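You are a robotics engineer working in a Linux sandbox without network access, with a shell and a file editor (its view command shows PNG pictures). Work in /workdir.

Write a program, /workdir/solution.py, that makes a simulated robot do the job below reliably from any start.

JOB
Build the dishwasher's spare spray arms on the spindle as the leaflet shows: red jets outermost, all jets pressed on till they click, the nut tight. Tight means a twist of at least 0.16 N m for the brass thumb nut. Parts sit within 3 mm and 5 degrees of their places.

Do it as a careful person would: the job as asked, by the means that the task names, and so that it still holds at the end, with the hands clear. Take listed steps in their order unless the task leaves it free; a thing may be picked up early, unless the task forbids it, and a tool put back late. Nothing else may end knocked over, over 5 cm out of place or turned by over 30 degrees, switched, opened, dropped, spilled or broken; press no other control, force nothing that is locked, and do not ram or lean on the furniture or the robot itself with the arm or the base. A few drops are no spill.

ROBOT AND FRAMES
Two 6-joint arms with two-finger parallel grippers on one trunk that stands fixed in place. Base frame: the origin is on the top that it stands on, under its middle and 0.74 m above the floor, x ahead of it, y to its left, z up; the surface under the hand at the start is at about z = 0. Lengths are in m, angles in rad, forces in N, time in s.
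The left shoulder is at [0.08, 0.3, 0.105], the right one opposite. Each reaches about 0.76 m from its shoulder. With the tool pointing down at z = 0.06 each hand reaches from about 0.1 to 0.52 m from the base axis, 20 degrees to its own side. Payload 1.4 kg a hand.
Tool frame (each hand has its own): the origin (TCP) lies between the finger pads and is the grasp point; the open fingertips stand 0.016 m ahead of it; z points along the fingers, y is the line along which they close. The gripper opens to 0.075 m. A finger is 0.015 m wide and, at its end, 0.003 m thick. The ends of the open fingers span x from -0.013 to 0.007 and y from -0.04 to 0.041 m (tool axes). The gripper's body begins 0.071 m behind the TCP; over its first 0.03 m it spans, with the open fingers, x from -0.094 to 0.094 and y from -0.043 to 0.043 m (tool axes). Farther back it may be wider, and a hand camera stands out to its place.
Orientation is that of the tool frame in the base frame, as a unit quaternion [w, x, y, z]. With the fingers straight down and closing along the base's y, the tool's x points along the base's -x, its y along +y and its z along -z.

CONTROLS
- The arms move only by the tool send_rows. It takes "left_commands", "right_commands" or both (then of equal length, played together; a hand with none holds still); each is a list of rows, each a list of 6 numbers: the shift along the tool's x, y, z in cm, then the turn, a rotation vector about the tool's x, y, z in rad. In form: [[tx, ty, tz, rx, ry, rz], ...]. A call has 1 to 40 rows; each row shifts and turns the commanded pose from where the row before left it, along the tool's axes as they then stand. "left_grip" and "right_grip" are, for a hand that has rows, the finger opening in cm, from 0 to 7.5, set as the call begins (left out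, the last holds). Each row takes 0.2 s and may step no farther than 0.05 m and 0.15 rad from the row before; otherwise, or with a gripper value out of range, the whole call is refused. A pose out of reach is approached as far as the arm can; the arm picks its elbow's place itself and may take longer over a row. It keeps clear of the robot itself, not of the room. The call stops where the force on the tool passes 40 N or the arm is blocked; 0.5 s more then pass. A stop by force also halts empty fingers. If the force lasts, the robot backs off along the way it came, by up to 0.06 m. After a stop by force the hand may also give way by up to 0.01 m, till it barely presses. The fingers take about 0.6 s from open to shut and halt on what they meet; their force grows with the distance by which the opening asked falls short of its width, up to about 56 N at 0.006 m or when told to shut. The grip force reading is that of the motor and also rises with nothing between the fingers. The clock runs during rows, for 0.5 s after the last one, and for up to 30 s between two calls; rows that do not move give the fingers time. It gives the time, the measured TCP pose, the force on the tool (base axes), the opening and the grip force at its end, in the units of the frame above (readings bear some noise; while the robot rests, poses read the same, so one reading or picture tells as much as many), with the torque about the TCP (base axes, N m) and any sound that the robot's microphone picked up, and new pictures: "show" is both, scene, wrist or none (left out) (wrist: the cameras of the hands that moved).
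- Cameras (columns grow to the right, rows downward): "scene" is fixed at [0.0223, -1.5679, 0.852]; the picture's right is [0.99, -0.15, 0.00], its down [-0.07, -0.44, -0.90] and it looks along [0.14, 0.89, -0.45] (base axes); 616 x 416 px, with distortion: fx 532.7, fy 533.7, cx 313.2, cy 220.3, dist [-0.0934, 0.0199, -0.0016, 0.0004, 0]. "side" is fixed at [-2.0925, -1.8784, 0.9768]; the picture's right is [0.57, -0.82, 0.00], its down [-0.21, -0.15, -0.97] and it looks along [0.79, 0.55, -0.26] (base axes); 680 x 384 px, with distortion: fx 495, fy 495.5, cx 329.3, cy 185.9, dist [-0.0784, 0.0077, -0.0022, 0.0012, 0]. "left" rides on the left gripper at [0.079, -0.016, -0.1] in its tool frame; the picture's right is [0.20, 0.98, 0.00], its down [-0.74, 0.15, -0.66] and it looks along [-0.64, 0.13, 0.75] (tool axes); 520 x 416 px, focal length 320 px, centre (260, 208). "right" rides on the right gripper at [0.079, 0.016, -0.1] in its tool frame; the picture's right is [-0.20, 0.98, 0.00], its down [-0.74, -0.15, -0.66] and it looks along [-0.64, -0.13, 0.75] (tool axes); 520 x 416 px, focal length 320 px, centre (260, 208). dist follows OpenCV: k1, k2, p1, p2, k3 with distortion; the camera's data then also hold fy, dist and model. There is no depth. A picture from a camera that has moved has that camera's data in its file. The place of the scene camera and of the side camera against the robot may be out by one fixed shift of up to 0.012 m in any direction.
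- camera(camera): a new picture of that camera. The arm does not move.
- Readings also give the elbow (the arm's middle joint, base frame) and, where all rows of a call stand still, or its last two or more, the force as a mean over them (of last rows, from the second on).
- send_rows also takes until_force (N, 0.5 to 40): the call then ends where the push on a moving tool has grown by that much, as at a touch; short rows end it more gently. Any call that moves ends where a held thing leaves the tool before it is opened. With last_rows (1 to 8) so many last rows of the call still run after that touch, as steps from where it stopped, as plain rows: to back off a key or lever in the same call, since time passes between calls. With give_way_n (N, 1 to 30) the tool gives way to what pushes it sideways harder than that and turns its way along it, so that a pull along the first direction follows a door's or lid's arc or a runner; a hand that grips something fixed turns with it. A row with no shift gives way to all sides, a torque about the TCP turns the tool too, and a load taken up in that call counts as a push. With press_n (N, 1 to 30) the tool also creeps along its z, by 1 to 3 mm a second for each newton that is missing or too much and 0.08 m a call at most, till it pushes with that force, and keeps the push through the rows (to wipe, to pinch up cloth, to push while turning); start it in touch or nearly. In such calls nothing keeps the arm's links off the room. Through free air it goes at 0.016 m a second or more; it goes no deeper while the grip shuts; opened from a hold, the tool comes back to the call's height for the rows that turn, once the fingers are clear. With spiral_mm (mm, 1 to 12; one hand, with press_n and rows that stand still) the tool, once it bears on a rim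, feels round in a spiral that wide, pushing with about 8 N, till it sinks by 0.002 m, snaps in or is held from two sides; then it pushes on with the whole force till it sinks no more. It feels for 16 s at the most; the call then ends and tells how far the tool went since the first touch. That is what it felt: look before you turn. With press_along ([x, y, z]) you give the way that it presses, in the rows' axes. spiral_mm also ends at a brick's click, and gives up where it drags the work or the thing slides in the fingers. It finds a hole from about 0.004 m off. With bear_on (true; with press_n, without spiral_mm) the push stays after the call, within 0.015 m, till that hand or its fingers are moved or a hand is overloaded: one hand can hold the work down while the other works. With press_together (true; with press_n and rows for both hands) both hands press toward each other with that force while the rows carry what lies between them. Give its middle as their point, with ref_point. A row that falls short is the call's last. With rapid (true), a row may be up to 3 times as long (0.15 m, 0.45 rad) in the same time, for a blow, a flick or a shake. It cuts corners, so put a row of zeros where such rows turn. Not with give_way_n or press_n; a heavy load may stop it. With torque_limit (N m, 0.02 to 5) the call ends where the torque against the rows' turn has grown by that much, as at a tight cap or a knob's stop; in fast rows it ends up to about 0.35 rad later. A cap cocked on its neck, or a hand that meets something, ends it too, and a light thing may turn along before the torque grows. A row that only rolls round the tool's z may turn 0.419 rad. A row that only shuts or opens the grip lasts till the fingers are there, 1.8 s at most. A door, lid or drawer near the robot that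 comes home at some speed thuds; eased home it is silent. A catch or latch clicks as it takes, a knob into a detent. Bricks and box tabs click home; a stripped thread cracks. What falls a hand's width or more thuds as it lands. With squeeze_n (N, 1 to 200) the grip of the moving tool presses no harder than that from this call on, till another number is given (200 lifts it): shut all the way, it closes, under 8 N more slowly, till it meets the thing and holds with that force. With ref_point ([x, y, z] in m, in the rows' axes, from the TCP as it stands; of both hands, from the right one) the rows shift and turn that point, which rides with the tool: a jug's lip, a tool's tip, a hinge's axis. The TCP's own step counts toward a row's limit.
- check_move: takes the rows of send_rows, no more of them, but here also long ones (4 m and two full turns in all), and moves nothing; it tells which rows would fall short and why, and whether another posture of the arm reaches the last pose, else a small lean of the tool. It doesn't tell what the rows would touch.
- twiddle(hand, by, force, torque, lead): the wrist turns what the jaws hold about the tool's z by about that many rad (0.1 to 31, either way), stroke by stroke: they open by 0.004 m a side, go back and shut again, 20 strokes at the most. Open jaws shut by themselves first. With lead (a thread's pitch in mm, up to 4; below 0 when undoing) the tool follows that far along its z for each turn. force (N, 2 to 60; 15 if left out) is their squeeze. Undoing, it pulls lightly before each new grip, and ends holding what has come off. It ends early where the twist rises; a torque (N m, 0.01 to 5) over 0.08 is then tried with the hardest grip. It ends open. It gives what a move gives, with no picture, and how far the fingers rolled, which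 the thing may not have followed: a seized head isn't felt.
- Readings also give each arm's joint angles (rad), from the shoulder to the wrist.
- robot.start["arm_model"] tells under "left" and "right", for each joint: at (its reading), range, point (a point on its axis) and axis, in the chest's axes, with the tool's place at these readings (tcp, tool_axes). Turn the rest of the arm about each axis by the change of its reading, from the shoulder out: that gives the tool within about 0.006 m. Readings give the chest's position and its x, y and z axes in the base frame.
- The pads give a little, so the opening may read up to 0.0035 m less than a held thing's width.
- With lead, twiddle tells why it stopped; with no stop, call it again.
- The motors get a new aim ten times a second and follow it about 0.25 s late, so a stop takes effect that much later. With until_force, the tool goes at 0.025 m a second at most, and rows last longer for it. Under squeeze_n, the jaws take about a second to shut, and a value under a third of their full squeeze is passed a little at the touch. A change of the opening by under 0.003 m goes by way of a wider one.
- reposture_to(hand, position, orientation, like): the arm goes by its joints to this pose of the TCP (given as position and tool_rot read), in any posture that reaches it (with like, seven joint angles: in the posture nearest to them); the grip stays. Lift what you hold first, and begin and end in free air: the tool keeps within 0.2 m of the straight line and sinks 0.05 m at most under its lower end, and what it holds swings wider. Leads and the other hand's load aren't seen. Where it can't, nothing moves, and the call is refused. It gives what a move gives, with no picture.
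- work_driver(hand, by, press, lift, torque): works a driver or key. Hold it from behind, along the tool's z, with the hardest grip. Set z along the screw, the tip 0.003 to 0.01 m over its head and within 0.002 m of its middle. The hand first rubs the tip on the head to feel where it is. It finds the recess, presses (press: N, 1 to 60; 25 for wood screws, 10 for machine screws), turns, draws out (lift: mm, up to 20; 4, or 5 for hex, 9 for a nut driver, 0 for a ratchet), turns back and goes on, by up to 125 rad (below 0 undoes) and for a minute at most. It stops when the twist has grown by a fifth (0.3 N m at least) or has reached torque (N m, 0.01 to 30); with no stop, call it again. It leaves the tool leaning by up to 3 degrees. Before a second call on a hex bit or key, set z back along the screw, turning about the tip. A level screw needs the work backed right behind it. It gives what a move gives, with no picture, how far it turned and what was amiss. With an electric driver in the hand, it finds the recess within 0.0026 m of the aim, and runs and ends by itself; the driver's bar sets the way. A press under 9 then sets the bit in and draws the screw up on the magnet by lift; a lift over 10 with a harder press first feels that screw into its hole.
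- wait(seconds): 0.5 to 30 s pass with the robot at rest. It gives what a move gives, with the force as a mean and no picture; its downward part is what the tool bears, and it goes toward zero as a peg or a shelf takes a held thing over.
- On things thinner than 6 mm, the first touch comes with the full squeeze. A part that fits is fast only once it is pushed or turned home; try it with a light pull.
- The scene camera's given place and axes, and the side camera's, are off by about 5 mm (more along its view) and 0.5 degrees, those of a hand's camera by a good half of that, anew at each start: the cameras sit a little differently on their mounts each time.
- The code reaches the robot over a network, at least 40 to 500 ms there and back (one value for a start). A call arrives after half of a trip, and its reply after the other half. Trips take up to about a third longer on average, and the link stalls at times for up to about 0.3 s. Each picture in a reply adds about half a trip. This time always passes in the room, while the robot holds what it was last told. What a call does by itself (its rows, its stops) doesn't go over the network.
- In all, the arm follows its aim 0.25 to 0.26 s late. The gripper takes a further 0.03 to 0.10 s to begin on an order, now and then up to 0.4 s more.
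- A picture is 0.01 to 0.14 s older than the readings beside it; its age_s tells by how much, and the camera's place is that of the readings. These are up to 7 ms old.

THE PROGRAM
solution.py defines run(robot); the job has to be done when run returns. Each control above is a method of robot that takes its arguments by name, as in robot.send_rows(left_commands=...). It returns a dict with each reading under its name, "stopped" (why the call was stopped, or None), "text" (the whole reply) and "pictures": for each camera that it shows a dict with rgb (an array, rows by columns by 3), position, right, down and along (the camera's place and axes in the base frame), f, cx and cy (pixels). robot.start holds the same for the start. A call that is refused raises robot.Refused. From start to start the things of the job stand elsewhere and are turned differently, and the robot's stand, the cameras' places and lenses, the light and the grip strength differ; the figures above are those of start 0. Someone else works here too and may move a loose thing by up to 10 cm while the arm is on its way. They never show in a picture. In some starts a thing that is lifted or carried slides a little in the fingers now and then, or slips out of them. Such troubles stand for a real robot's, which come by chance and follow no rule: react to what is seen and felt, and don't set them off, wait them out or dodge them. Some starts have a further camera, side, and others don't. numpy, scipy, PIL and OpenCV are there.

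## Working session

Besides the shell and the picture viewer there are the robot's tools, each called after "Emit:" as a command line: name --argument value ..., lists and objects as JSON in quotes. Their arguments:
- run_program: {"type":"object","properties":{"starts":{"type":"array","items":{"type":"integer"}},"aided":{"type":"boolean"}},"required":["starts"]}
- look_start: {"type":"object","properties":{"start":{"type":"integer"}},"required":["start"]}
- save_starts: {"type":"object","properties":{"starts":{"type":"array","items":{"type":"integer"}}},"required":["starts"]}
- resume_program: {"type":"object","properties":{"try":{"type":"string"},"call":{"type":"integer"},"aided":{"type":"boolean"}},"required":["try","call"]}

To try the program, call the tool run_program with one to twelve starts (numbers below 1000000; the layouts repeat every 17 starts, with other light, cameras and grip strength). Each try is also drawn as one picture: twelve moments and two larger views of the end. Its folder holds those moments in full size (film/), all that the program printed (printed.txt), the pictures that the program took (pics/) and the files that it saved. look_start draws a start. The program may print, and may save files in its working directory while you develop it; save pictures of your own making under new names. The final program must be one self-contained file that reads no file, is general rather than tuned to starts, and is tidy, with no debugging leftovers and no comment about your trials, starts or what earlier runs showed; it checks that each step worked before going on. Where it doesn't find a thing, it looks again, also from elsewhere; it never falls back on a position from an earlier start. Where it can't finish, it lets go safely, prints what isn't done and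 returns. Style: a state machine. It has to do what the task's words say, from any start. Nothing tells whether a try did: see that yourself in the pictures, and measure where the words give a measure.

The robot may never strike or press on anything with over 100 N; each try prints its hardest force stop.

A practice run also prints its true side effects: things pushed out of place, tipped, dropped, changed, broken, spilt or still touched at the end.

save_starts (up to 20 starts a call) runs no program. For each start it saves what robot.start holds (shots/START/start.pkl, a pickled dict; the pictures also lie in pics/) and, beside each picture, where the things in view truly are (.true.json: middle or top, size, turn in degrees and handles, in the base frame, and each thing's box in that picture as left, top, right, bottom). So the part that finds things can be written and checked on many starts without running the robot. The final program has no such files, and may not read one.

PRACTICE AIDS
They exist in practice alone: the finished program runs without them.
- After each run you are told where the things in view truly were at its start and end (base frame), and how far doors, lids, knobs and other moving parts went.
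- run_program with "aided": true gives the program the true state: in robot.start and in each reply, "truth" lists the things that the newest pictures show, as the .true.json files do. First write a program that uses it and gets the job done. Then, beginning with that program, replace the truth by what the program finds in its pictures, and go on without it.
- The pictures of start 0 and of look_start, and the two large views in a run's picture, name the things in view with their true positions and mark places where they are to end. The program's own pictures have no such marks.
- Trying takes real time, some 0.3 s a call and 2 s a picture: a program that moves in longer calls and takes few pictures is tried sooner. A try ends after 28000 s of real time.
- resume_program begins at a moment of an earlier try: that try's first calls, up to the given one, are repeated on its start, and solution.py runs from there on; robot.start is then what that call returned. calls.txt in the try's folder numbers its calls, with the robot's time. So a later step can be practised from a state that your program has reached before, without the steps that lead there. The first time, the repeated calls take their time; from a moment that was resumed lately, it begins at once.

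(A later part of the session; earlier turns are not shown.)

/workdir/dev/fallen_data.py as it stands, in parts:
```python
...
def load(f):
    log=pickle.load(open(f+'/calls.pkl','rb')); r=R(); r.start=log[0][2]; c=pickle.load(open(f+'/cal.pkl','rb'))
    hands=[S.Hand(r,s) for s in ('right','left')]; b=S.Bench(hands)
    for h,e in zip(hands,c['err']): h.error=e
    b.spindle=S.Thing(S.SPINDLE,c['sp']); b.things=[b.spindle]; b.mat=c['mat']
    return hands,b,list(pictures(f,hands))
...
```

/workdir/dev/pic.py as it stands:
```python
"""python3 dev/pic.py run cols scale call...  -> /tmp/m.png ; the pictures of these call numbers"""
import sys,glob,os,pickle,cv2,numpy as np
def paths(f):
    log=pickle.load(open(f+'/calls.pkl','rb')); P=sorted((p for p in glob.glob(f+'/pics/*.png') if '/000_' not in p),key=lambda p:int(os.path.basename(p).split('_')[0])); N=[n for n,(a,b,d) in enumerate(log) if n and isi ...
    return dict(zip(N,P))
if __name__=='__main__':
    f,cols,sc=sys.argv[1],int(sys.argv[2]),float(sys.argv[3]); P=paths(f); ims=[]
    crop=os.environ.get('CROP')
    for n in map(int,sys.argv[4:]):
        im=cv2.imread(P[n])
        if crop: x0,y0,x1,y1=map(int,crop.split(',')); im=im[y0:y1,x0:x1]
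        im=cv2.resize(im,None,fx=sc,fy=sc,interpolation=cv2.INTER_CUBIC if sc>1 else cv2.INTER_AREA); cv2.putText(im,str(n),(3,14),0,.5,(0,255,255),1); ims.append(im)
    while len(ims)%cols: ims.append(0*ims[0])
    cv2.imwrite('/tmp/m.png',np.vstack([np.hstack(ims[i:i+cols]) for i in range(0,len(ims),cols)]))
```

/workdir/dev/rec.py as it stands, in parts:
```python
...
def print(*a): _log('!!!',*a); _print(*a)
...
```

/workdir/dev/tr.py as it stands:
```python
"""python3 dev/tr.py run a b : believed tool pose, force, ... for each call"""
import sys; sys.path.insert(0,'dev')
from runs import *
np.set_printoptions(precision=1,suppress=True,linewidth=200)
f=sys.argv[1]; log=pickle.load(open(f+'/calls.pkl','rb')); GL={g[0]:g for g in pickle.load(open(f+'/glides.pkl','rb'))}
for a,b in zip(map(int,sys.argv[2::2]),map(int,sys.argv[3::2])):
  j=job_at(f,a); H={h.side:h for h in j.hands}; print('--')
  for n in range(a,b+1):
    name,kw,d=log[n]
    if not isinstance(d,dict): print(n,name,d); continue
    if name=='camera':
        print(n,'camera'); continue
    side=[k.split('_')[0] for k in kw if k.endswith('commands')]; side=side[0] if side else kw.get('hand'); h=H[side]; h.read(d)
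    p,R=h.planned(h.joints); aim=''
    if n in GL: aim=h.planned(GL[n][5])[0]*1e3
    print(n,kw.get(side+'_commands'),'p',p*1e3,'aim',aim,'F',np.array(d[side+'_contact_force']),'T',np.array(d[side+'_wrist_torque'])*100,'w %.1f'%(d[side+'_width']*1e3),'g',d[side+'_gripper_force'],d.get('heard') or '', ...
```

Emit:
run_program --starts '[80,81,82,83,84,85,86,87,88,89,90,91]' --aided true

```text
start 80: the program ran to its end; ended at 2517 s after 807 calls; force stops 0; side effects: none; picture: runs/037_start80/film.png
truly, at the start (base frame, m): slide ring middle [0.377, 0.481, 0.008], turned 108.0 degrees; wide wash arm middle [0.165, 0.165, 0.013], turned -83.0 degrees; spacer bush middle [0.498, -0.026, 0.011], turned -81.0 degrees; thin rinse arm middle [0.438, -0.054, 0.013], turned 88.0 degrees; brass thumb nut middle [0.337, 0.215, 0.011], turned 66.0 degrees; wash jet middle [0.387, 0.263, 0.011], turned -7.0 degrees; wash jet middle [0.368, 0.06, 0.011], turned -118.0 degrees; wash jet middle [0.424, 0.368, 0.011], turned -4.0 degrees; drive jet middle [0.484, 0.32, 0.011], turned 166.0 degrees; rinse jet middle [0.459, 0.174, 0.011], turned -114.0 degrees; rubber bumper middle [0.369, -0.475, 0.016], turned -90.0 degrees; spray face middle [0.269, -0.47, 0.008], turned -90.0 degrees; spray arm set leaflet middle [0.636, 0.14, 0.133], turned -90.0 degrees; face gasket middle [0.179, -0.475, 0.014], turned -90.0 degrees; rack tag middle [0.474, 0.595, 0.02], turned -90.0 degrees; top rail middle [0.369, 0.643, 0.009], turned 0.0 degrees
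truly, at the end (base frame, m): wide wash arm middle [0.389, 0.14, 0.051], turned -90.0 degrees; spacer bush middle [0.389, 0.14, 0.072], turned -111.0 degrees; thin rinse arm middle [0.389, 0.14, 0.09], turned -180.0 degrees; brass thumb nut middle [0.389, 0.14, 0.107], turned 97.0 degrees; wash jet middle [0.388, 0.233, 0.064], turned -79.0 degrees; wash jet middle [0.39, 0.047, 0.064], turned 48.0 degrees; wash jet middle [0.389, 0.085, 0.064], turned -133.0 degrees; wash jet middle [0.389, 0.195, 0.064], turned -115.0 degrees; drive jet middle [0.388, 0.271, 0.064], turned 25.0 degrees; drive jet middle [0.39, 0.009, 0.064], turned 90.0 degrees; rinse jet middle [0.451, 0.14, 0.101], turned 102.0 degrees; rinse jet middle [0.327, 0.139, 0.101], turned -176.0 degrees; rinse jet middle [0.501, 0.14, 0.101], turned -25.0 degrees; rinse jet middle [0.277, 0.139, 0.101], turned -126.0 degrees; face gasket middle [0.179, -0.475, 0.014], turned -90.0 degrees; spray face middle [0.269, -0.47, 0.008], turned -90.0 degrees
the blue wash jet didn't click
the blue wash jet didn't click
the red drive jet didn't click
stopped: stopped in row 7 (left hand): the held thing left the tool; the commanded pose is now the measured one
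the thin rinse arm has slipped from the fingers
stopped: stopped in row 8 (left hand): the held thing left the tool; the commanded pose is now the measured one
the thin rinse arm has slipped from the fingers
the thin rinse arm isn't where it was
stopped: stopped in row 9 (right hand): the held thing left the tool; the commanded pose is now the measured one
the thin rinse arm has slipped from the fingers
stopped: stopped in row 9 (right hand): the held thing left the tool; the commanded pose is now the measured one
the thin rinse arm has slipped from the fingers
stopped: the arm strays from its way
done
clock 2516.8 cpu 199 calls 807

start 81: the program ran to its end; ended at 1772 s after 622 calls; force stops 0; side effects: none; picture: runs/037_start81/film.png
truly, at the start (base frame, m): slide ring middle [0.367, 0.334, 0.008], turned 62.0 degrees; wide wash arm middle [0.13, 0.115, 0.015], turned 3.0 degrees; spacer bush middle [0.187, -0.23, 0.011], turned -31.0 degrees; thin rinse arm middle [0.152, -0.087, 0.013], turned 2.0 degrees; brass thumb nut middle [0.255, -0.023, 0.011], turned -176.0 degrees; wash jet middle [0.497, 0.27, 0.008], turned 132.0 degrees; wash jet middle [0.408, 0.268, 0.011], turned -126.0 degrees; drive jet middle [0.313, 0.053, 0.011], turned 101.0 degrees; rinse jet middle [0.478, -0.274, 0.009], turned 28.0 degrees; rinse jet middle [0.314, -0.234, 0.011], turned 106.0 degrees; rinse jet middle [0.101, -0.137, 0.008], turned 109.0 degrees; rack tag middle [0.424, 0.403, 0.02], turned -90.0 degrees; push pin middle [0.359, 0.435, 0.024], turned -90.0 degrees; rack tag middle [0.424, 0.445, 0.02], turned -90.0 degrees; push pin middle [0.309, 0.435, 0.024], turned -90.0 degrees; push pin middle [0.259, 0.435, 0.024], turned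 -90.0 degrees
truly, at the end (base frame, m): slide ring middle [0.339, -0.01, 0.034], turned -43.0 degrees; wide wash arm middle [0.339, -0.01, 0.051], turned 90.0 degrees; spacer bush middle [0.339, -0.01, 0.072], turned 0.0 degrees; thin rinse arm middle [0.339, -0.01, 0.09], turned 0.0 degrees; brass thumb nut middle [0.339, -0.01, 0.107], turned 116.0 degrees; wash jet middle [0.339, -0.065, 0.064], turned 138.0 degrees; wash jet middle [0.338, 0.083, 0.064], turned -32.0 degrees; wash jet middle [0.34, -0.103, 0.064], turned 164.0 degrees; drive jet middle [0.34, -0.141, 0.064], turned 15.0 degrees; drive jet middle [0.338, 0.121, 0.064], turned -95.0 degrees; rinse jet middle [0.451, -0.01, 0.101], turned 80.0 degrees; rinse jet middle [0.227, -0.01, 0.101], turned 165.0 degrees; rinse jet middle [0.401, -0.01, 0.101], turned 71.0 degrees; rinse jet middle [0.277, -0.01, 0.101], turned 79.0 degrees; push pin middle [0.209, 0.435, 0.024], turned -90.0 degrees; push pin middle [0.259, 0.435, 0.024], turned -90.0 degrees
the red drive jet isn't where it was
done
clock 1772.5 cpu 174 calls 622

start 82: the program ran to its end; ended at 1640 s after 550 calls; force stops 0; side effects: none; picture: runs/037_start82/film.png
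truly, at the start (base frame, m): slide ring middle [0.418, -0.002, 0.008], turned 135.0 degrees; wide wash arm middle [0.236, 0.106, 0.016], turned 2.0 degrees; spacer bush middle [0.151, -0.15, 0.008], turned 16.0 degrees; thin rinse arm middle [0.367, -0.121, 0.013], turned -176.0 degrees; brass thumb nut middle [0.334, -0.218, 0.011], turned -57.0 degrees; wash jet middle [0.356, 0.012, 0.011], turned 21.0 degrees; wash jet middle [0.23, -0.182, 0.011], turned -24.0 degrees; wash jet middle [0.197, 0.208, 0.008], turned 173.0 degrees; wash jet middle [0.423, 0.227, 0.011], turned 139.0 degrees; drive jet middle [0.314, 0.028, 0.011], turned -82.0 degrees; rinse jet middle [0.547, -0.295, 0.008], turned 107.0 degrees; rinse jet middle [0.264, -0.252, 0.011], turned -45.0 degrees; rinse jet middle [0.504, -0.205, 0.011], turned 104.0 degrees; rinse jet middle [0.504, -0.43, 0.008], turned 103.0 degrees; push pin middle [0.409, 0.385, 0.024], turned -90.0 degrees; push pin middle [0.359, 0.385, 0.024], turned -90.0 degrees
truly, at the end (base frame, m): wide wash arm middle [0.389, -0.06, 0.051], turned 90.0 degrees; spacer bush middle [0.389, -0.06, 0.072], turned 31.0 degrees; thin rinse arm middle [0.389, -0.06, 0.09], turned -179.0 degrees; brass thumb nut middle [0.389, -0.06, 0.107], turned -5.0 degrees; wash jet middle [0.389, -0.005, 0.064], turned -70.0 degrees; wash jet middle [0.389, -0.115, 0.064], turned 51.0 degrees; wash jet middle [0.389, -0.153, 0.064], turned 122.0 degrees; wash jet middle [0.389, 0.033, 0.064], turned 57.0 degrees; drive jet middle [0.389, 0.071, 0.064], turned 100.0 degrees; drive jet middle [0.389, -0.191, 0.064], turned -74.0 degrees; rinse jet middle [0.501, -0.058, 0.101], turned 41.0 degrees; rinse jet middle [0.277, -0.062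, 0.101], turned -24.0 degrees; rinse jet middle [0.451, -0.059, 0.101], turned 68.0 degrees; rinse jet middle [0.327, -0.061, 0.101], turned 118.0 degrees; top rail middle [0.369, 0.495, 0.009], turned 0.0 degrees; top rail middle [0.369, 0.443, 0.009], turned 0.0 degrees
the blue wash jet isn't where it was
done
clock 1639.6 cpu 148 calls 550

start 83: the program ran to its end; ended at 1560 s after 553 calls; force stops 0; side effects: none; picture: runs/037_start83/film.png
truly, at the start (base frame, m): slide ring middle [0.378, 0.195, 0.008], turned 144.0 degrees; wide wash arm middle [0.177, 0.202, 0.016], turned -77.0 degrees; spacer bush middle [0.209, 0.01, 0.011], turned 6.0 degrees; thin rinse arm middle [0.127, -0.134, 0.012], turned -21.0 degrees; brass thumb nut middle [0.388, -0.244, 0.011], turned -33.0 degrees; wash jet middle [0.374, 0.386, 0.011], turned -14.0 degrees; wash jet middle [0.416, 0.063, 0.011], turned -151.0 degrees; wash jet middle [0.489, 0.337, 0.008], turned -23.0 degrees; drive jet middle [0.377, 0.25, 0.011], turned -115.0 degrees; drive jet middle [0.356, 0.432, 0.011], turned 11.0 degrees; rinse jet middle [0.627, -0.166, 0.008], turned -77.0 degrees; rinse jet middle [0.37, -0.052, 0.011], turned -76.0 degrees; rack tag middle [0.424, 0.503, 0.02], turned -90.0 degrees; rubber bumper middle [0.319, -0.525, 0.016], turned -90.0 degrees; spray arm set leaflet middle [0.586, 0.09, 0.133], turned -90.0 degrees; spray face middle [0.219, -0.52, 0.008], turned -90.0 degrees
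truly, at the end (base frame, m): wide wash arm middle [0.339, 0.09, 0.051], turned -90.0 degrees; thin rinse arm middle [0.339, 0.09, 0.09], turned 0.0 degrees; rinse jet middle [0.401, 0.09, 0.101], turned 52.0 degrees; rinse jet middle [0.451, 0.091, 0.101], turned -40.0 degrees; spray face middle [0.219, -0.52, 0.008], turned -90.0 degrees; face gasket middle [0.129, -0.525, 0.014], turned -90.0 degrees; rubber bumper middle [0.319, -0.525, 0.016], turned -90.0 degrees; top rail middle [0.319, 0.645, 0.009], turned 0.0 degrees; shot glass rack middle [0.319, 0.82, 0.033], turned -90.0 degrees; spray valve leaflet middle [0.508, -0.725, 0.133], turned -90.0 degrees; squeeze lever middle [0.354, -0.853, 0.009], turned -90.0 degrees
done
clock 1560.4 cpu 157 calls 553

start 84: the program ran to its end; ended at 1863 s after 626 calls; force stops 0; side effects: none; picture: runs/037_start84/film.png
truly, at the start (base frame, m): slide ring middle [0.455, 0.02, 0.008], turned -131.0 degrees; wide wash arm middle [0.161, 0.242, 0.013], turned 97.0 degrees; spacer bush middle [0.337, -0.216, 0.011], turned -140.0 degrees; thin rinse arm middle [0.183, -0.151, 0.01], turned -87.0 degrees; brass thumb nut middle [0.284, -0.035, 0.011], turned 156.0 degrees; wash jet middle [0.419, 0.23, 0.011], turned -150.0 degrees; wash jet middle [0.442, 0.079, 0.011], turned 38.0 degrees; wash jet middle [0.278, 0.103, 0.011], turned 6.0 degrees; wash jet middle [0.237, 0.276, 0.011], turned 150.0 degrees; drive jet middle [0.281, 0.191, 0.011], turned -130.0 degrees; drive jet middle [0.434, -0.042, 0.011], turned 73.0 degrees; rinse jet middle [0.328, -0.032, 0.011], turned 2.0 degrees; rinse jet middle [0.478, -0.166, 0.011], turned 170.0 degrees; rinse jet middle [0.307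, -0.11, 0.011], turned 103.0 degrees; rinse jet middle [0.387, -0.051, 0.011], turned 19.0 degrees; rack tag middle [0.474, 0.453, 0.02], turned -90.0 degrees
truly, at the end (base frame, m): wide wash arm middle [0.389, 0.04, 0.051], turned 90.0 degrees; spacer bush middle [0.389, 0.04, 0.072], turned -125.0 degrees; thin rinse arm middle [0.389, 0.04, 0.09], turned 0.0 degrees; brass thumb nut middle [0.389, 0.04, 0.107], turned -128.0 degrees; wash jet middle [0.39, -0.015, 0.064], turned 177.0 degrees; wash jet middle [0.389, 0.133, 0.064], turned -104.0 degrees; wash jet middle [0.39, -0.053, 0.064], turned 27.0 degrees; wash jet middle [0.389, 0.095, 0.064], turned 27.0 degrees; drive jet middle [0.389, 0.171, 0.064], turned -141.0 degrees; drive jet middle [0.39, -0.091, 0.064], turned 160.0 degrees; rinse jet middle [0.451, 0.04, 0.101], turned 4.0 degrees; rinse jet middle [0.501, 0.04, 0.101], turned 148.0 degrees; face gasket middle [0.179, -0.575, 0.014], turned -90.0 degrees; spray face middle [0.269, -0.57, 0.008], turned -90.0 degrees; rubber bumper middle [0.369, -0.575, 0.016], turned -90.0 degrees; top rail middle [0.369, 0.543, 0.009], turned 0.0 degrees
the yellow rinse jet isn't where it was
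the red drive jet isn't where it was
the yellow rinse jet didn't click
done
clock 1862.8 cpu 173 calls 626

start 85: the program ran to its end; ended at 2058 s after 700 calls; force stops 0; side effects: none; picture: runs/037_start85/film.png
truly, at the start (base frame, m): slide ring middle [0.399, 0.206, 0.008], turned -128.0 degrees; wide wash arm middle [0.215, 0.001, 0.016], turned 159.0 degrees; spacer bush middle [0.489, -0.436, 0.008], turned 86.0 degrees; thin rinse arm middle [0.17, -0.227, 0.013], turned -94.0 degrees; brass thumb nut middle [0.356, -0.238, 0.011], turned 13.0 degrees; wash jet middle [0.301, 0.184, 0.011], turned 164.0 degrees; wash jet middle [0.439, 0.008, 0.011], turned -169.0 degrees; wash jet middle [0.406, 0.092, 0.011], turned -116.0 degrees; wash jet middle [0.426, -0.176, 0.011], turned 172.0 degrees; drive jet middle [0.472, 0.143, 0.011], turned 143.0 degrees; drive jet middle [0.421, -0.125, 0.011], turned -151.0 degrees; rinse jet middle [0.299, -0.452, 0.011], turned 18.0 degrees; rinse jet middle [0.431, -0.079, 0.011], turned 98.0 degrees; rinse jet middle [0.331, -0.417, 0.011], turned 180.0 degrees; rinse jet middle [0.282, -0.39, 0.011], turned -10.0 degrees; rack tag middle [0.424, 0.303, 0.02], turned -90.0 degrees
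truly, at the end (base frame, m): slide ring middle [0.339, -0.11, 0.034], turned 165.0 degrees; wide wash arm middle [0.339, -0.11, 0.051], turned 91.0 degrees; spacer bush middle [0.339, -0.11, 0.072], turned 130.0 degrees; thin rinse arm middle [0.339, -0.11, 0.09], turned 179.0 degrees; brass thumb nut middle [0.339, -0.11, 0.107], turned 65.0 degrees; wash jet middle [0.338, -0.055, 0.064], turned 100.0 degrees; wash jet middle [0.34, -0.165, 0.064], turned 179.0 degrees; wash jet middle [0.338, -0.017, 0.064], turned -154.0 degrees; wash jet middle [0.34, -0.203, 0.064], turned -105.0 degrees; drive jet middle [0.338, 0.021, 0.064], turned -26.0 degrees; drive jet middle [0.341, -0.241, 0.064], turned -127.0 degrees; rinse jet middle [0.277, -0.109, 0.101], turned 77.0 degrees; rinse jet middle [0.451, -0.112, 0.101], turned -180.0 degrees; rinse jet middle [0.227, -0.108, 0.101], turned 159.0 degrees; rinse jet middle [0.401, -0.111, 0.101], turned 26.0 degrees; push pin middle [0.209, 0.335, 0.024], turned -90.0 degrees
the blue wash jet didn't click
the blue wash jet didn't click
the yellow rinse jet didn't click
done
clock 2057.7 cpu 156 calls 700

start 86: the program ran to its end; ended at 1937 s after 637 calls; force stops 0; side effects: none; picture: runs/037_start86/film.png
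truly, at the start (base frame, m): slide ring middle [0.35, -0.193, 0.008], turned 31.0 degrees; wide wash arm middle [0.197, -0.044, 0.016], turned 119.0 degrees; spacer bush middle [0.502, -0.186, 0.011], turned -18.0 degrees; thin rinse arm middle [0.181, -0.409, 0.012], turned -102.0 degrees; brass thumb nut middle [0.361, -0.512, 0.011], turned -32.0 degrees; wash jet middle [0.329, 0.062, 0.011], turned -154.0 degrees; wash jet middle [0.32, -0.247, 0.011], turned 25.0 degrees; wash jet middle [0.403, -0.12, 0.011], turned 174.0 degrees; rinse jet middle [0.405, -0.388, 0.011], turned -57.0 degrees; rinse jet middle [0.489, -0.278, 0.011], turned 124.0 degrees; rinse jet middle [0.259, -0.593, 0.011], turned -22.0 degrees; top rail middle [0.369, 0.295, 0.009], turned 0.0 degrees; top rail middle [0.369, 0.243, 0.009], turned 0.0 degrees; push pin middle [0.409, 0.185, 0.024], turned -90.0 degrees; push pin middle [0.359, 0.185, 0.024], turned -90.0 degrees; rack tag middle [0.474, 0.195, 0.02], turned -90.0 degrees
truly, at the end (base frame, m): slide ring middle [0.389, -0.26, 0.034], turned -53.0 degrees; wide wash arm middle [0.389, -0.26, 0.051], turned 89.0 degrees; spacer bush middle [0.389, -0.26, 0.072], turned 42.0 degrees; thin rinse arm middle [0.389, -0.26, 0.09], turned 1.0 degrees; brass thumb nut middle [0.389, -0.26, 0.107], turned 52.0 degrees; wash jet middle [0.391, -0.167, 0.064], turned 109.0 degrees; wash jet middle [0.389, -0.315, 0.064], turned 26.0 degrees; wash jet middle [0.388, -0.353, 0.064], turned 135.0 degrees; drive jet middle [0.388, -0.391, 0.064], turned -109.0 degrees; rinse jet middle [0.451, -0.259, 0.101], turned 75.0 degrees; rinse jet middle [0.277, -0.261, 0.101], turned 43.0 degrees; rinse jet middle [0.327, -0.261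, 0.101], turned 41.0 degrees; shot glass rack middle [0.369, 0.47, 0.033], turned -90.0 degrees; top rail middle [0.369, 0.295, 0.009], turned 0.0 degrees; long divider middle [0.369, 0.645, 0.03], turned 0.0 degrees; top rail middle [0.369, 0.243, 0.009], turned 0.0 degrees
done
clock 1936.9 cpu 163 calls 637

start 87: the program ran to its end; ended at 1855 s after 644 calls; force stops 0; side effects: none; picture: runs/037_start87/film.png
truly, at the start (base frame, m): slide ring middle [0.374, 0.252, 0.008], turned -118.0 degrees; wide wash arm middle [0.445, 0.428, 0.016], turned 173.0 degrees; spacer bush middle [0.433, -0.227, 0.011], turned -17.0 degrees; thin rinse arm middle [0.201, -0.09, 0.012], turned 96.0 degrees; brass thumb nut middle [0.327, -0.233, 0.011], turned 11.0 degrees; wash jet middle [0.401, 0.196, 0.011], turned -42.0 degrees; wash jet middle [0.361, 0.14, 0.011], turned 42.0 degrees; wash jet middle [0.308, 0.05, 0.011], turned 54.0 degrees; drive jet middle [0.44, 0.152, 0.011], turned 49.0 degrees; rinse jet middle [0.463, -0.269, 0.008], turned 4.0 degrees; rinse jet middle [0.248, 0.081, 0.011], turned 99.0 degrees; rinse jet middle [0.512, 0.105, 0.011], turned 124.0 degrees; rack tag middle [0.474, 0.503, 0.02], turned -90.0 degrees; rubber bumper middle [0.369, -0.525, 0.016], turned -90.0 degrees; push pin middle [0.359, 0.535, 0.024], turned -90.0 degrees; push pin middle [0.309, 0.535, 0.024], turned -90.0 degrees
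truly, at the end (base frame, m): wide wash arm middle [0.389, 0.09, 0.051], turned 89.0 degrees; spacer bush middle [0.389, 0.09, 0.072], turned 58.0 degrees; thin rinse arm middle [0.389, 0.09, 0.09], turned -179.0 degrees; brass thumb nut middle [0.389, 0.09, 0.107], turned 94.0 degrees; wash jet middle [0.39, 0.145, 0.064], turned -104.0 degrees; wash jet middle [0.387, -0.003, 0.064], turned 18.0 degrees; wash jet middle [0.388, 0.035, 0.064], turned 23.0 degrees; wash jet middle [0.391, 0.183, 0.064], turned 0.0 degrees; drive jet middle [0.386, -0.041, 0.064], turned 155.0 degrees; drive jet middle [0.392, 0.221, 0.064], turned -47.0 degrees; rinse jet middle [0.327, 0.09, 0.101], turned -160.0 degrees; rinse jet middle [0.277, 0.089, 0.101], turned 25.0 degrees; rinse jet middle [0.451, 0.091, 0.101], turned 165.0 degrees; rinse jet middle [0.501, 0.092, 0.101], turned 150.0 degrees; face gasket middle [0.179, -0.525, 0.014], turned -90.0 degrees; push pin middle [0.259, 0.535, 0.024], turned -90.0 degrees
the slide ring isn't where it was
done
clock 1855.2 cpu 188 calls 644

start 88: the program ran to its end; ended at 1918 s after 633 calls; force stops 0; side effects: none; picture: runs/037_start88/film.png
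truly, at the start (base frame, m): slide ring middle [0.439, 0.276, 0.008], turned -148.0 degrees; wide wash arm middle [0.248, 0.124, 0.016], turned 97.0 degrees; spacer bush middle [0.368, -0.24, 0.011], turned -87.0 degrees; thin rinse arm middle [0.408, -0.423, 0.01], turned 3.0 degrees; brass thumb nut middle [0.3, -0.169, 0.011], turned 55.0 degrees; wash jet middle [0.369, 0.266, 0.011], turned 86.0 degrees; wash jet middle [0.348, -0.181, 0.011], turned -9.0 degrees; wash jet middle [0.071, 0.053, 0.008], turned -123.0 degrees; drive jet middle [0.468, 0.207, 0.011], turned 15.0 degrees; rinse jet middle [0.201, -0.194, 0.011], turned -148.0 degrees; rack tag middle [0.424, 0.353, 0.02], turned -90.0 degrees; push pin middle [0.359, 0.385, 0.024], turned -90.0 degrees; rack tag middle [0.424, 0.395, 0.02], turned -90.0 degrees; top rail middle [0.319, 0.443, 0.009], turned 0.0 degrees; top rail middle [0.319, 0.495, 0.009], turned 0.0 degrees; spray arm set leaflet middle [0.586, -0.06, 0.133], turned -90.0 degrees
truly, at the end (base frame, m): slide ring middle [0.339, -0.06, 0.034], turned 158.0 degrees; wide wash arm middle [0.339, -0.06, 0.051], turned 89.0 degrees; spacer bush middle [0.339, -0.06, 0.072], turned 11.0 degrees; thin rinse arm middle [0.339, -0.06, 0.09], turned 0.0 degrees; brass thumb nut middle [0.339, -0.06, 0.107], turned 130.0 degrees; wash jet middle [0.341, 0.033, 0.064], turned -5.0 degrees; wash jet middle [0.34, -0.005, 0.064], turned 84.0 degrees; wash jet middle [0.337, -0.153, 0.064], turned -34.0 degrees; drive jet middle [0.341, 0.071, 0.064], turned -84.0 degrees; rinse jet middle [0.277, -0.06, 0.101], turned -149.0 degrees; rinse jet middle [0.451, -0.06, 0.101], turned 67.0 degrees; top rail middle [0.319, 0.443, 0.009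], turned 0.0 degrees; top rail middle [0.319, 0.495, 0.009], turned 0.0 degrees; spray face middle [0.219, -0.67, 0.008], turned -90.0 degrees; face gasket middle [0.129, -0.675, 0.014], turned -90.0 degrees; shot glass rack middle [0.319, 0.67, 0.033], turned -90.0 degrees
the spacer bush isn't where it was
stopped: stopped in row 20 (right hand): the held thing left the tool; the commanded pose is now the measured one
done
clock 1917.8 cpu 179 calls 633

start 89: the program ran to its end; ended at 1880 s after 654 calls; force stops 0; side effects: none; picture: runs/037_start89/film.png
truly, at the start (base frame, m): slide ring middle [0.331, 0.377, 0.008], turned -8.0 degrees; wide wash arm middle [0.257, 0.211, 0.016], turned -89.0 degrees; spacer bush middle [0.281, -0.046, 0.011], turned -75.0 degrees; thin rinse arm middle [0.209, -0.202, 0.013], turned -179.0 degrees; brass thumb nut middle [0.424, -0.134, 0.011], turned -92.0 degrees; wash jet middle [0.376, 0.096, 0.011], turned 116.0 degrees; wash jet middle [0.346, -0.011, 0.011], turned -49.0 degrees; wash jet middle [0.304, 0.03, 0.011], turned 176.0 degrees; wash jet middle [0.415, 0.367, 0.011], turned 32.0 degrees; drive jet middle [0.417, 0.229, 0.011], turned -61.0 degrees; drive jet middle [0.448, -0.061, 0.011], turned 9.0 degrees; rinse jet middle [0.336, -0.26, 0.011], turned 174.0 degrees; rinse jet middle [0.364, 0.146, 0.011], turned 63.0 degrees; rinse jet middle [0.38, -0.075, 0.011], turned 167.0 degrees; rack tag middle [0.474, 0.453, 0.02], turned -90.0 degrees; push pin middle [0.409, 0.485, 0.024], turned -90.0 degrees
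truly, at the end (base frame, m): slide ring middle [0.389, 0.04, 0.034], turned -142.0 degrees; wide wash arm middle [0.389, 0.04, 0.051], turned -90.0 degrees; spacer bush middle [0.389, 0.04, 0.072], turned -60.0 degrees; thin rinse arm middle [0.389, 0.04, 0.09], turned 0.0 degrees; brass thumb nut middle [0.389, 0.04, 0.107], turned -129.0 degrees; wash jet middle [0.389, -0.053, 0.064], turned 177.0 degrees; wash jet middle [0.389, 0.133, 0.064], turned 11.0 degrees; wash jet middle [0.389, -0.015, 0.064], turned -163.0 degrees; wash jet middle [0.389, 0.095, 0.064], turned -60.0 degrees; drive jet middle [0.389, 0.171, 0.064], turned 163.0 degrees; drive jet middle [0.389, -0.091, 0.064], turned 99.0 degrees; rinse jet middle [0.451, 0.04, 0.101], turned 16.0 degrees; rinse jet middle [0.277, 0.04, 0.101], turned 163.0 degrees; rinse jet middle [0.501, 0.04, 0.101], turned 75.0 degrees; rinse jet middle [0.327, 0.04, 0.101], turned -75.0 degrees; face gasket middle [0.179, -0.575, 0.014], turned -90.0 degrees
the slide ring isn't where it was
the yellow rinse jet isn't where it was
the thin rinse arm has shifted in the fingers
done
clock 1879.6 cpu 194 calls 654

start 90: the program ran to its end; ended at 1984 s after 689 calls; force stops 0; side effects: none; picture: runs/037_start90/film.png
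truly, at the start (base frame, m): wide wash arm middle [0.335, 0.284, 0.016], turned -176.0 degrees; spacer bush middle [0.489, -0.037, 0.011], turned 107.0 degrees; thin rinse arm middle [0.23, -0.111, 0.013], turned -101.0 degrees; brass thumb nut middle [0.302, -0.294, 0.011], turned 164.0 degrees; wash jet middle [0.342, 0.085, 0.011], turned -20.0 degrees; wash jet middle [0.462, -0.195, 0.011], turned 81.0 degrees; wash jet middle [0.347, 0.136, 0.011], turned 1.0 degrees; wash jet middle [0.38, -0.005, 0.011], turned -73.0 degrees; drive jet middle [0.433, 0.088, 0.011], turned -47.0 degrees; drive jet middle [0.299, 0.064, 0.011], turned 124.0 degrees; rinse jet middle [0.34, -0.034, 0.011], turned -139.0 degrees; rinse jet middle [0.349, -0.108, 0.011], turned 117.0 degrees; rinse jet middle [0.315, -0.178, 0.011], turned -33.0 degrees; rinse jet middle [0.317, -0.426, 0.008], turned 29.0 degrees; push pin middle [0.409, 0.385, 0.024], turned -90.0 degrees; push pin middle [0.359, 0.385, 0.024], turned -90.0 degrees
truly, at the end (base frame, m): wide wash arm middle [0.389, -0.06, 0.051], turned 90.0 degrees; spacer bush middle [0.389, -0.06, 0.072], turned 62.0 degrees; thin rinse arm middle [0.389, -0.06, 0.09], turned -179.0 degrees; brass thumb nut middle [0.389, -0.06, 0.107], turned -107.0 degrees; wash jet middle [0.389, -0.005, 0.064], turned -55.0 degrees; wash jet middle [0.389, -0.153, 0.064], turned 168.0 degrees; wash jet middle [0.389, 0.033, 0.064], turned -29.0 degrees; wash jet middle [0.389, -0.115, 0.064], turned 32.0 degrees; drive jet middle [0.389, 0.071, 0.064], turned -152.0 degrees; drive jet middle [0.389, -0.191, 0.064], turned 117.0 degrees; push pin middle [0.259, 0.385, 0.024], turned -90.0 degrees; push pin middle [0.309, 0.385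, 0.024], turned -90.0 degrees; top rail middle [0.369, 0.443, 0.009], turned 0.0 degrees; top rail middle [0.369, 0.495, 0.009], turned 0.0 degrees; face gasket middle [0.179, -0.675, 0.014], turned -90.0 degrees; spray face middle [0.269, -0.67, 0.008], turned -90.0 degrees
the blue wash jet didn't click
the blue wash jet didn't click
stopped: a pose was out of reach
done
clock 1983.5 cpu 177 calls 689

start 91: the program ran to its end; ended at 1725 s after 553 calls; force stops 0; side effects: none; picture: runs/037_start91/film.png
truly, at the start (base frame, m): slide ring middle [0.326, 0.078, 0.008], turned -149.0 degrees; wide wash arm middle [0.256, -0.036, 0.016], turned 87.0 degrees; spacer bush middle [0.506, -0.249, 0.011], turned -103.0 degrees; thin rinse arm middle [0.17, -0.495, 0.012], turned -111.0 degrees; brass thumb nut middle [0.55, -0.564, 0.008], turned 133.0 degrees; wash jet middle [0.097, -0.112, 0.008], turned -25.0 degrees; wash jet middle [0.157, -0.196, 0.008], turned -81.0 degrees; wash jet middle [0.291, -0.296, 0.011], turned 83.0 degrees; wash jet middle [0.54, 0.052, 0.008], turned 154.0 degrees; drive jet middle [0.429, -0.005, 0.011], turned -167.0 degrees; drive jet middle [0.455, -0.219, 0.011], turned 115.0 degrees; rinse jet middle [0.287, -0.382, 0.011], turned -40.0 degrees; rinse jet middle [0.428, -0.593, 0.011], turned 28.0 degrees; rinse jet middle [0.406, -0.505, 0.011], turned 45.0 degrees; rinse jet middle [0.202, -0.334, 0.008], turned -85.0 degrees; top rail middle [0.369, 0.295, 0.009], turned 0.0 degrees
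truly, at the end (base frame, m): slide ring middle [0.389, -0.26, 0.034], turned 120.0 degrees; wide wash arm middle [0.389, -0.26, 0.051], turned 90.0 degrees; spacer bush middle [0.389, -0.26, 0.072], turned -51.0 degrees; thin rinse arm middle [0.389, -0.26, 0.09], turned 0.0 degrees; brass thumb nut middle [0.389, -0.26, 0.107], turned -144.0 degrees; wash jet middle [0.389, -0.205, 0.064], turned 18.0 degrees; wash jet middle [0.389, -0.315, 0.064], turned -162.0 degrees; wash jet middle [0.389, -0.353, 0.064], turned -89.0 degrees; wash jet middle [0.389, -0.167, 0.064], turned 106.0 degrees; drive jet middle [0.389, -0.129, 0.064], turned -125.0 degrees; drive jet middle [0.389, -0.391, 0.064], turned 22.0 degrees; rinse jet middle [0.501, -0.26, 0.101], turned -5.0 degrees; rinse jet middle [0.451, -0.26, 0.101], turned 64.0 degrees; rinse jet middle [0.327, -0.26, 0.101], turned 74.0 degrees; rinse jet middle [0.277, -0.26, 0.101], turned -8.0 degrees; shot glass rack middle [0.369, 0.47, 0.033], turned -90.0 degrees
done
clock 1725.1 cpu 128 calls 553
```

```bash
cd /workdir; n=$(grep -n "plan thin" runs/037_start80/log.txt | head -1 | cut -d: -f1); sed -n "$((n-2)),$((n+112))p" runs/037_start80/log.txt | cut -c1-210
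```

```text
      look #468 spindle [(array([-1. ,  1.6]), 0.83)] arms [] new []
#468 t=1386 cpu=132 CHOOSE
   plan thin rinse arm left cost 1.4 tilt 0.30 open 46 at [439.  -53.9  22.4] yaw 268 -> [390.3 139.8  80. ] 
#468 t=1386 cpu=134 FETCH
      settle #472 z 64 miss [ 2.5 -1.   4. ] sag [ 2. -5. -9.  2. -8. -6.]
      look #473 spindle [] arms [] new []
    true-believed [-1.  -0.1  0.6] tilt 0 yaw 88.0
#473 t=1402 cpu=135 GRASP
      settle #474 z 42 miss [ 0.2 -0.7  0.1] sag [ 1. -7. -5.  1. -8. -6.]
      settle #476 z 24 miss [-0.1  0.6 -0.7] sag [  2.  -9. -13.   5.  -6.  -6.]
      held #478 shift [ 1.  -0.4  1.3] foot [ 3.6 -0.4 22.4] w 30.9 true-believed [-2.   1.   1.5] tilt 0 yaw 88.0
#478 t=1419 cpu=135 CARRY
      #479 HEARD None STOP stopped in row 7 (left hand): the held thing left the tool; the commanded pose is now the measured one
!!! stopped: stopped in row 7 (left hand): the held thing left the tool; the commanded pose is now the measured one
#479 t=1422 cpu=135 RECOVER
!!! the thin rinse arm has slipped from the fingers
      look #482 spindle [] arms [] new [('thin rinse arm', array([441.9, -56.3,  23. ]))]
#482 t=1427 cpu=136 CHOOSE
   plan thin rinse arm left cost 1.4 tilt 0.45 open 46 at [441.9 -56.3  23. ] yaw 269 -> [390.3 139.8  80. ] 
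#482 t=1427 cpu=137 FETCH
      settle #486 z 64 miss [-1.8  1.6 -5.6] sag [ -5. -13. -14.   4.  -9.  -5.]
      look #487 spindle [] arms [] new []
    true-believed [-1.4 -1.3  0.1] tilt 0 yaw 88.0
#487 t=1441 cpu=138 GRASP
      settle #489 z 42 miss [ 0.6 -0.8  0.6] sag [ -6. -22.   8.  -8.  -8.  -2.]
      settle #493 z 24 miss [0.8 0.1 1.7] sag [ 0. -7.  1. -2. -3.  4.]
      held #495 shift [ 1.5 -0.2  1.7] foot [ 7.1 -0.2 24.2] w 31.0 true-believed [-2.4 -0.4  1.4] tilt 0 yaw 88.0
#495 t=1470 cpu=138 CARRY
      #496 HEARD None STOP stopped in row 8 (left hand): the held thing left the tool; the commanded pose is now the measured one
!!! stopped: stopped in row 8 (left hand): the held thing left the tool; the commanded pose is now the measured one
#496 t=1473 cpu=139 RECOVER
!!! the thin rinse arm has slipped from the fingers
      look #499 spindle [] arms [] new [('thin rinse arm', array([442.2, -54.3,  23. ]))]
#499 t=1478 cpu=139 CHOOSE
   plan thin rinse arm right cost 1.6 tilt 0.72 open 46 at [442.2 -54.3  23. ] yaw 89 -> [390.3 139.8  80. ] 
#499 t=1478 cpu=141 FETCH
      settle #504 z 63 miss [-0.3 -2.7 -0.6] sag [  0.   4.  -5.   2. -11.  -6.]
      look #505 spindle [] arms [] new []
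!!! the thin rinse arm isn't where it was
    true-believed [-2.2 -1.7  0. ] tilt 0 yaw 88.0
#505 t=1505 cpu=142 CHOOSE
#505 t=1505 cpu=142 SEARCH
      look #508 spindle [(array([ 0.8, -1.2]), 0.77)] arms [('wide', 270.7, [(-90.0, 0)])] new [('thin rinse arm', array([440.7, -58.5,  23. ]))]
#508 t=1512 cpu=143 CHOOSE
   plan thin rinse arm right cost 1.6 tilt 0.72 open 46 at [440.7 -58.5  23. ] yaw 87 -> [390.4 139.6  80. ] 
#508 t=1512 cpu=145 FETCH
      settle #511 z 63 miss [ 0.9 -0.2  0.2] sag [-1.  5. -5.  7. -9. -7.]
      look #512 spindle [] arms [] new [('thin rinse arm', array([443.6, -64.4,  23. ]))]
    true-believed [-0.7  2.5 -0. ] tilt 0 yaw 88.0
#512 t=1523 cpu=145 GRASP
      settle #513 z 41 miss [-1.2 -0.2  1. ] sag [ -3.   8.  -7.   6. -11.  -5.]
      settle #514 z 23 miss [-0.2  0.4  0.7] sag [ -4.   8.  -5.   3. -12.  -4.]
      held #516 shift [0.7 0.8 0.8] foot [ 9.3  0.8 20.6] w 31.0 true-believed [-2.5  5.2  2.9] tilt 0 yaw 88.0
#516 t=1536 cpu=146 CARRY
      #517 HEARD None STOP stopped in row 9 (right hand): the held thing left the tool; the commanded pose is now the measured one
!!! stopped: stopped in row 9 (right hand): the held thing left the tool; the commanded pose is now the measured one
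#517 t=1540 cpu=146 RECOVER
!!! the thin rinse arm has slipped from the fingers
      look #520 spindle [] arms [] new [('thin rinse arm', array([443.4, -62.4,  23. ]))]
#520 t=1545 cpu=147 CHOOSE
   plan thin rinse arm right cost 2.0 tilt 0.72 open 46 at [443.4 -62.4  23. ] yaw 88 -> [390.3 139.4  80. ] 
#520 t=1545 cpu=148 FETCH
      settle #524 z 63 miss [-1.5  1.5 -2.6] sag [-4. -9. -8. -0.  7.  7.]
      look #525 spindle [] arms [] new []
    true-believed [-2.8  6.7  0.1] tilt 0 yaw 87.0
#525 t=1559 cpu=149 GRASP
      settle #527 z 41 miss [ 2.9 -0.6  4.3] sag [-1.  2. -1. -1.  8.  6.]
      settle #531 z 23 miss [ 0.7 -0.8 -0.5] sag [ 0.  0. -1. -1.  1. -5.]
      held #533 shift [-0.3  0.8 -0.2] foot [ 6.5  0.8 19.8] w 30.7 true-believed [-2.6  7.8  1.5] tilt 0 yaw 87.0
#533 t=1588 cpu=149 CARRY
      #534 HEARD None STOP stopped in row 9 (right hand): the held thing left the tool; the commanded pose is now the measured one
!!! stopped: stopped in row 9 (right hand): the held thing left the tool; the commanded pose is now the measured one
#534 t=1591 cpu=149 RECOVER
!!! the thin rinse arm has slipped from the fingers
      look #537 spindle [] arms [] new [('thin rinse arm', array([441.4, -62.7,  23. ]))]
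#537 t=1596 cpu=150 CHOOSE
   plan thin rinse arm left cost 2.1 tilt 0.60 open 46 at [441.4 -62.7  23. ] yaw 268 -> [390.2 139.4  80. ] 
#537 t=1596 cpu=151 FETCH
      settle #544 z 64 miss [ -2.6   1.1 -12.8] sag [-4. -8. -4.  3. -9. -4.]
!!! stopped: the arm strays from its way
#545 t=1629 cpu=152 RECOVER
      look #548 spindle [] arms [] new [('thin rinse arm', array([441.8, -56.3,  23. ]))]
#548 t=1634 cpu=152 CHOOSE
   plan thin rinse arm right cost 0.8 tilt 0.45 open 46 at [441.4 -62.7  23. ] yaw 88 -> [239.  168.4   3. ] aside
#548 t=1634 cpu=157 FETCH
      settle #555 z 64 miss [-0.4  1.6 -0.5] sag [-5.  4.  4. -3. -7. -7.]
      look #556 spindle [] arms [] new []
    true-believed [-2.1  3.2  0.1] tilt 0 yaw 88.0
#556 t=1668 cpu=158 GRASP
      settle #558 z 42 miss [ 1.  -1.7 -0.3] sag [ 1.  6.  3. -2. -7.  3.]
      settle #562 z 24 miss [-0.5  0.2 -1.2] sag [ 0.  0. -5.  1. -3.  3.]
      held #564 shift [0.  0.2 0.1] foot [ 4.2  0.2 20. ] w 31.0 true-believed [-1.4  4.5  1.5] tilt 0 yaw 88.0
#564 t=1697 cpu=158 CARRY
      settle #569 z 63 miss [-0.8 -0.4 -2.4] sag [-1. -4. -8. -6.  7.  9.]
      look #570 spindle [] arms [] new []
      held #570 shift [ 0.8 -0.1  1.4] foot [ 5.1  0.2 21.4] w 30.9 true-believed [-0.7  2.3  1.3] tilt 0 yaw 91.0
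#570 t=1715 cpu=160 PUT_DOWN
      settle #572 z 24 miss [1.3 0.1 1.4] sag [  2.   3.  -4. -11.   6.   8.]
      look #575 spindle [] arms [] new [('thin rinse arm', array([241.1, 166.3,  23. ]))]
#575 t=1731 cpu=160 CHOOSE
   plan thin rinse arm left cost 0.5 tilt 0.15 open 46 at [241.1 166.3  23. ] yaw 269 -> [390.3 139.3  80. ] 
#575 t=1731 cpu=161 FETCH
      settle #581 z 64 miss [ 0.3  1.4 -0.2] sag [ 1. -1.  0. -1. -5. -4.]
      look #582 spindle [] arms [] new []
    true-believed [-1.7  0.4  0.2] tilt 0 yaw 88.0
#582 t=1757 cpu=163 GRASP
      settle #583 z 42 miss [-1.2 -0.9  0.4] sag [-5. -0.  1. -3. -7. -7.]
      settle #584 z 24 miss [-0.7  0.7 -0.7] sag [-5. -0. -1. -3. -6. -6.]
      held #586 shift [ 1.6 -0.   2. ] foot [ 2.3 -0.  22.2] w 31.3 true-believed [-1.9  1.3  2.1] tilt 0 yaw 88.0
#586 t=1770 cpu=163 CARRY
      settle #591 z 146 miss [-0.2  0.6 -2.9] sag [  1. -16.  -5.  -1.   4.   6.]
      look #592 spindle [] arms [('wide', 270.0, [(-90.0, 0)])] new []
      held #592 shift [ 0.6 -0.2  1.7] foot [ 2.9 -0.3 23.9] w 31.3 true-believed [-1.3  1.   2.5] tilt 1 yaw -180.0
      goal shift [0. 0. 0.] 
#592 t=1787 cpu=164 THREAD
```

```bash
cd /workdir; python3 dev/tr.py runs/037_start80 476 482 493 497 514 518 531 535 | cut -c1-190; python3 dev/pic.py runs/037_start80 3 0.8 473 478 482 508 516 520; python3 - <<'E'
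import pickle
log=pickle.load(open('/workdir/runs/037_start80/calls.pkl','rb'))
for n in (473,478,482,499,520,537,548):
    print(n,[(t['name'],t['centre'],t['tilt'],t['yaw']) for t in log[n][2]['truth'] if 'arm' in t['name'] and 'leaf' not in t['name']])
E
```

```text
--
476 15 p [437.5 -50.6  23.6] aim [437.9 -50.8  24. ] F [-2.4  2.3 -2. ] T [ 2. -3.  5.] w 45.5 g 0.0  
477 6 p [438.1 -50.7  23.9] aim  F [ 1.2 -2.2 -0.2] T [3. 2. 8.] w 30.9 g 54.2  
478 camera
479 7 p [440.6 -54.2  89.7] aim  F [-6.8  6.7 -4.8] T [-2. -5. -2.] w 0.0 g 41.4  stopped in row 7 (left hand): the held thing left the tool; 
480 4 p [440.9 -54.6  90.7] aim  F [-1.3  1.9 -0.4] T [ 2.  1. -2.] w 30.0 g 0.0  
481 9 p [442.5 -55.3  93.3] aim [440.6 -54.1  89.7] F [-1.6  0.7 -0.5] T [-5. -2. -2.] w 30.0 g 0.1  
482 camera
--
493 15 p [443.1 -51.1  25.7] aim [442.5 -50.9  23.8] F [-1.4  0.9  0.1] T [-6. -4.  3.] w 46.2 g 0.0  
494 6 p [443.2 -51.2  26. ] aim  F [ 5.5 -3.1  2.6] T [8. 3. 2.] w 31.0 g 53.8  
495 camera
496 9 p [443.1 -51.1  79. ] aim  F [ 5.6 -3.8 -0.5] T [0. 2. 0.] w 0.1 g 41.3  stopped in row 8 (left hand): the held thing left the tool; 
497 4 p [445.4 -53.3  78. ] aim  F [ 5.  -3.6  1.1] T [ 0.  2. -2.] w 29.9 g 0.1  
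--
514 18 p [443.2 -65.1  23.6] aim [443.1 -65.1  23. ] F [-1.9 -1.6  0.1] T [-6. -3. -1.] w 45.8 g 0.1  
515 6 p [443.1 -65.   23.5] aim  F [-2.5 -0.5  0.1] T [ 0. -9. -2.] w 31.0 g 53.8  
516 camera
517 9 p [446.2 -64.8  83.2] aim  F [-0.6 -0.2 -0.4] T [ 0. -1. -2.] w 0.0 g 42.4  stopped in row 9 (right hand): the held thing left the tool;
518 4 p [446.2 -65.   83.1] aim  F [-2.7  0.4 -1.1] T [-1. -6. -2.] w 30.1 g 0.1  
--
531 15 p [444.3 -69.5  22.2] aim [443.5 -68.8  22.6] F [-2.6 -1.  -0.9] T [-2. -2.  0.] w 46.2 g 0.1  
532 6 p [444.  -69.3  22.3] aim  F [2.6 0.5 1.1] T [-9.  7.  4.] w 30.7 g 53.8  
533 camera
534 9 p [442.5 -68.9  75.3] aim  F [2.2 0.7 2.2] T [2. 7. 3.] w 0.0 g 40.2  stopped in row 9 (right hand): the held thing left the tool;
535 4 p [443.7 -68.8  74.8] aim  F [4.2 0.3 1.8] T [-2.  4.  2.] w 30.0 g 0.1  
473 [('wide wash arm', [0.389, 0.14, 0.051], 0, -90.0), ('thin rinse arm', [0.438, -0.054, 0.013], 0, 88.0)]
478 [('wide wash arm', [0.389, 0.14, 0.051], 0, -90.0), ('thin rinse arm', [0.437, -0.054, 0.013], 0, 88.0)]
482 [('wide wash arm', [0.389, 0.14, 0.051], 0, -90.0), ('thin rinse arm', [0.441, -0.057, 0.013], 0, 88.0)]
499 [('wide wash arm', [0.389, 0.14, 0.051], 0, -90.0), ('thin rinse arm', [0.44, -0.056, 0.013], 0, 88.0)]
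520 [('wide wash arm', [0.389, 0.14, 0.051], 0, -90.0), ('thin rinse arm', [0.44, -0.055, 0.013], 0, 87.0)]
537 [('wide wash arm', [0.389, 0.14, 0.051], 0, -90.0), ('thin rinse arm', [0.438, -0.056, 0.013], 0, 88.0)]
548 [('wide wash arm', [0.389, 0.14, 0.051], 0, -90.0), ('thin rinse arm', [0.438, -0.056, 0.013], 0, 88.0)]
```

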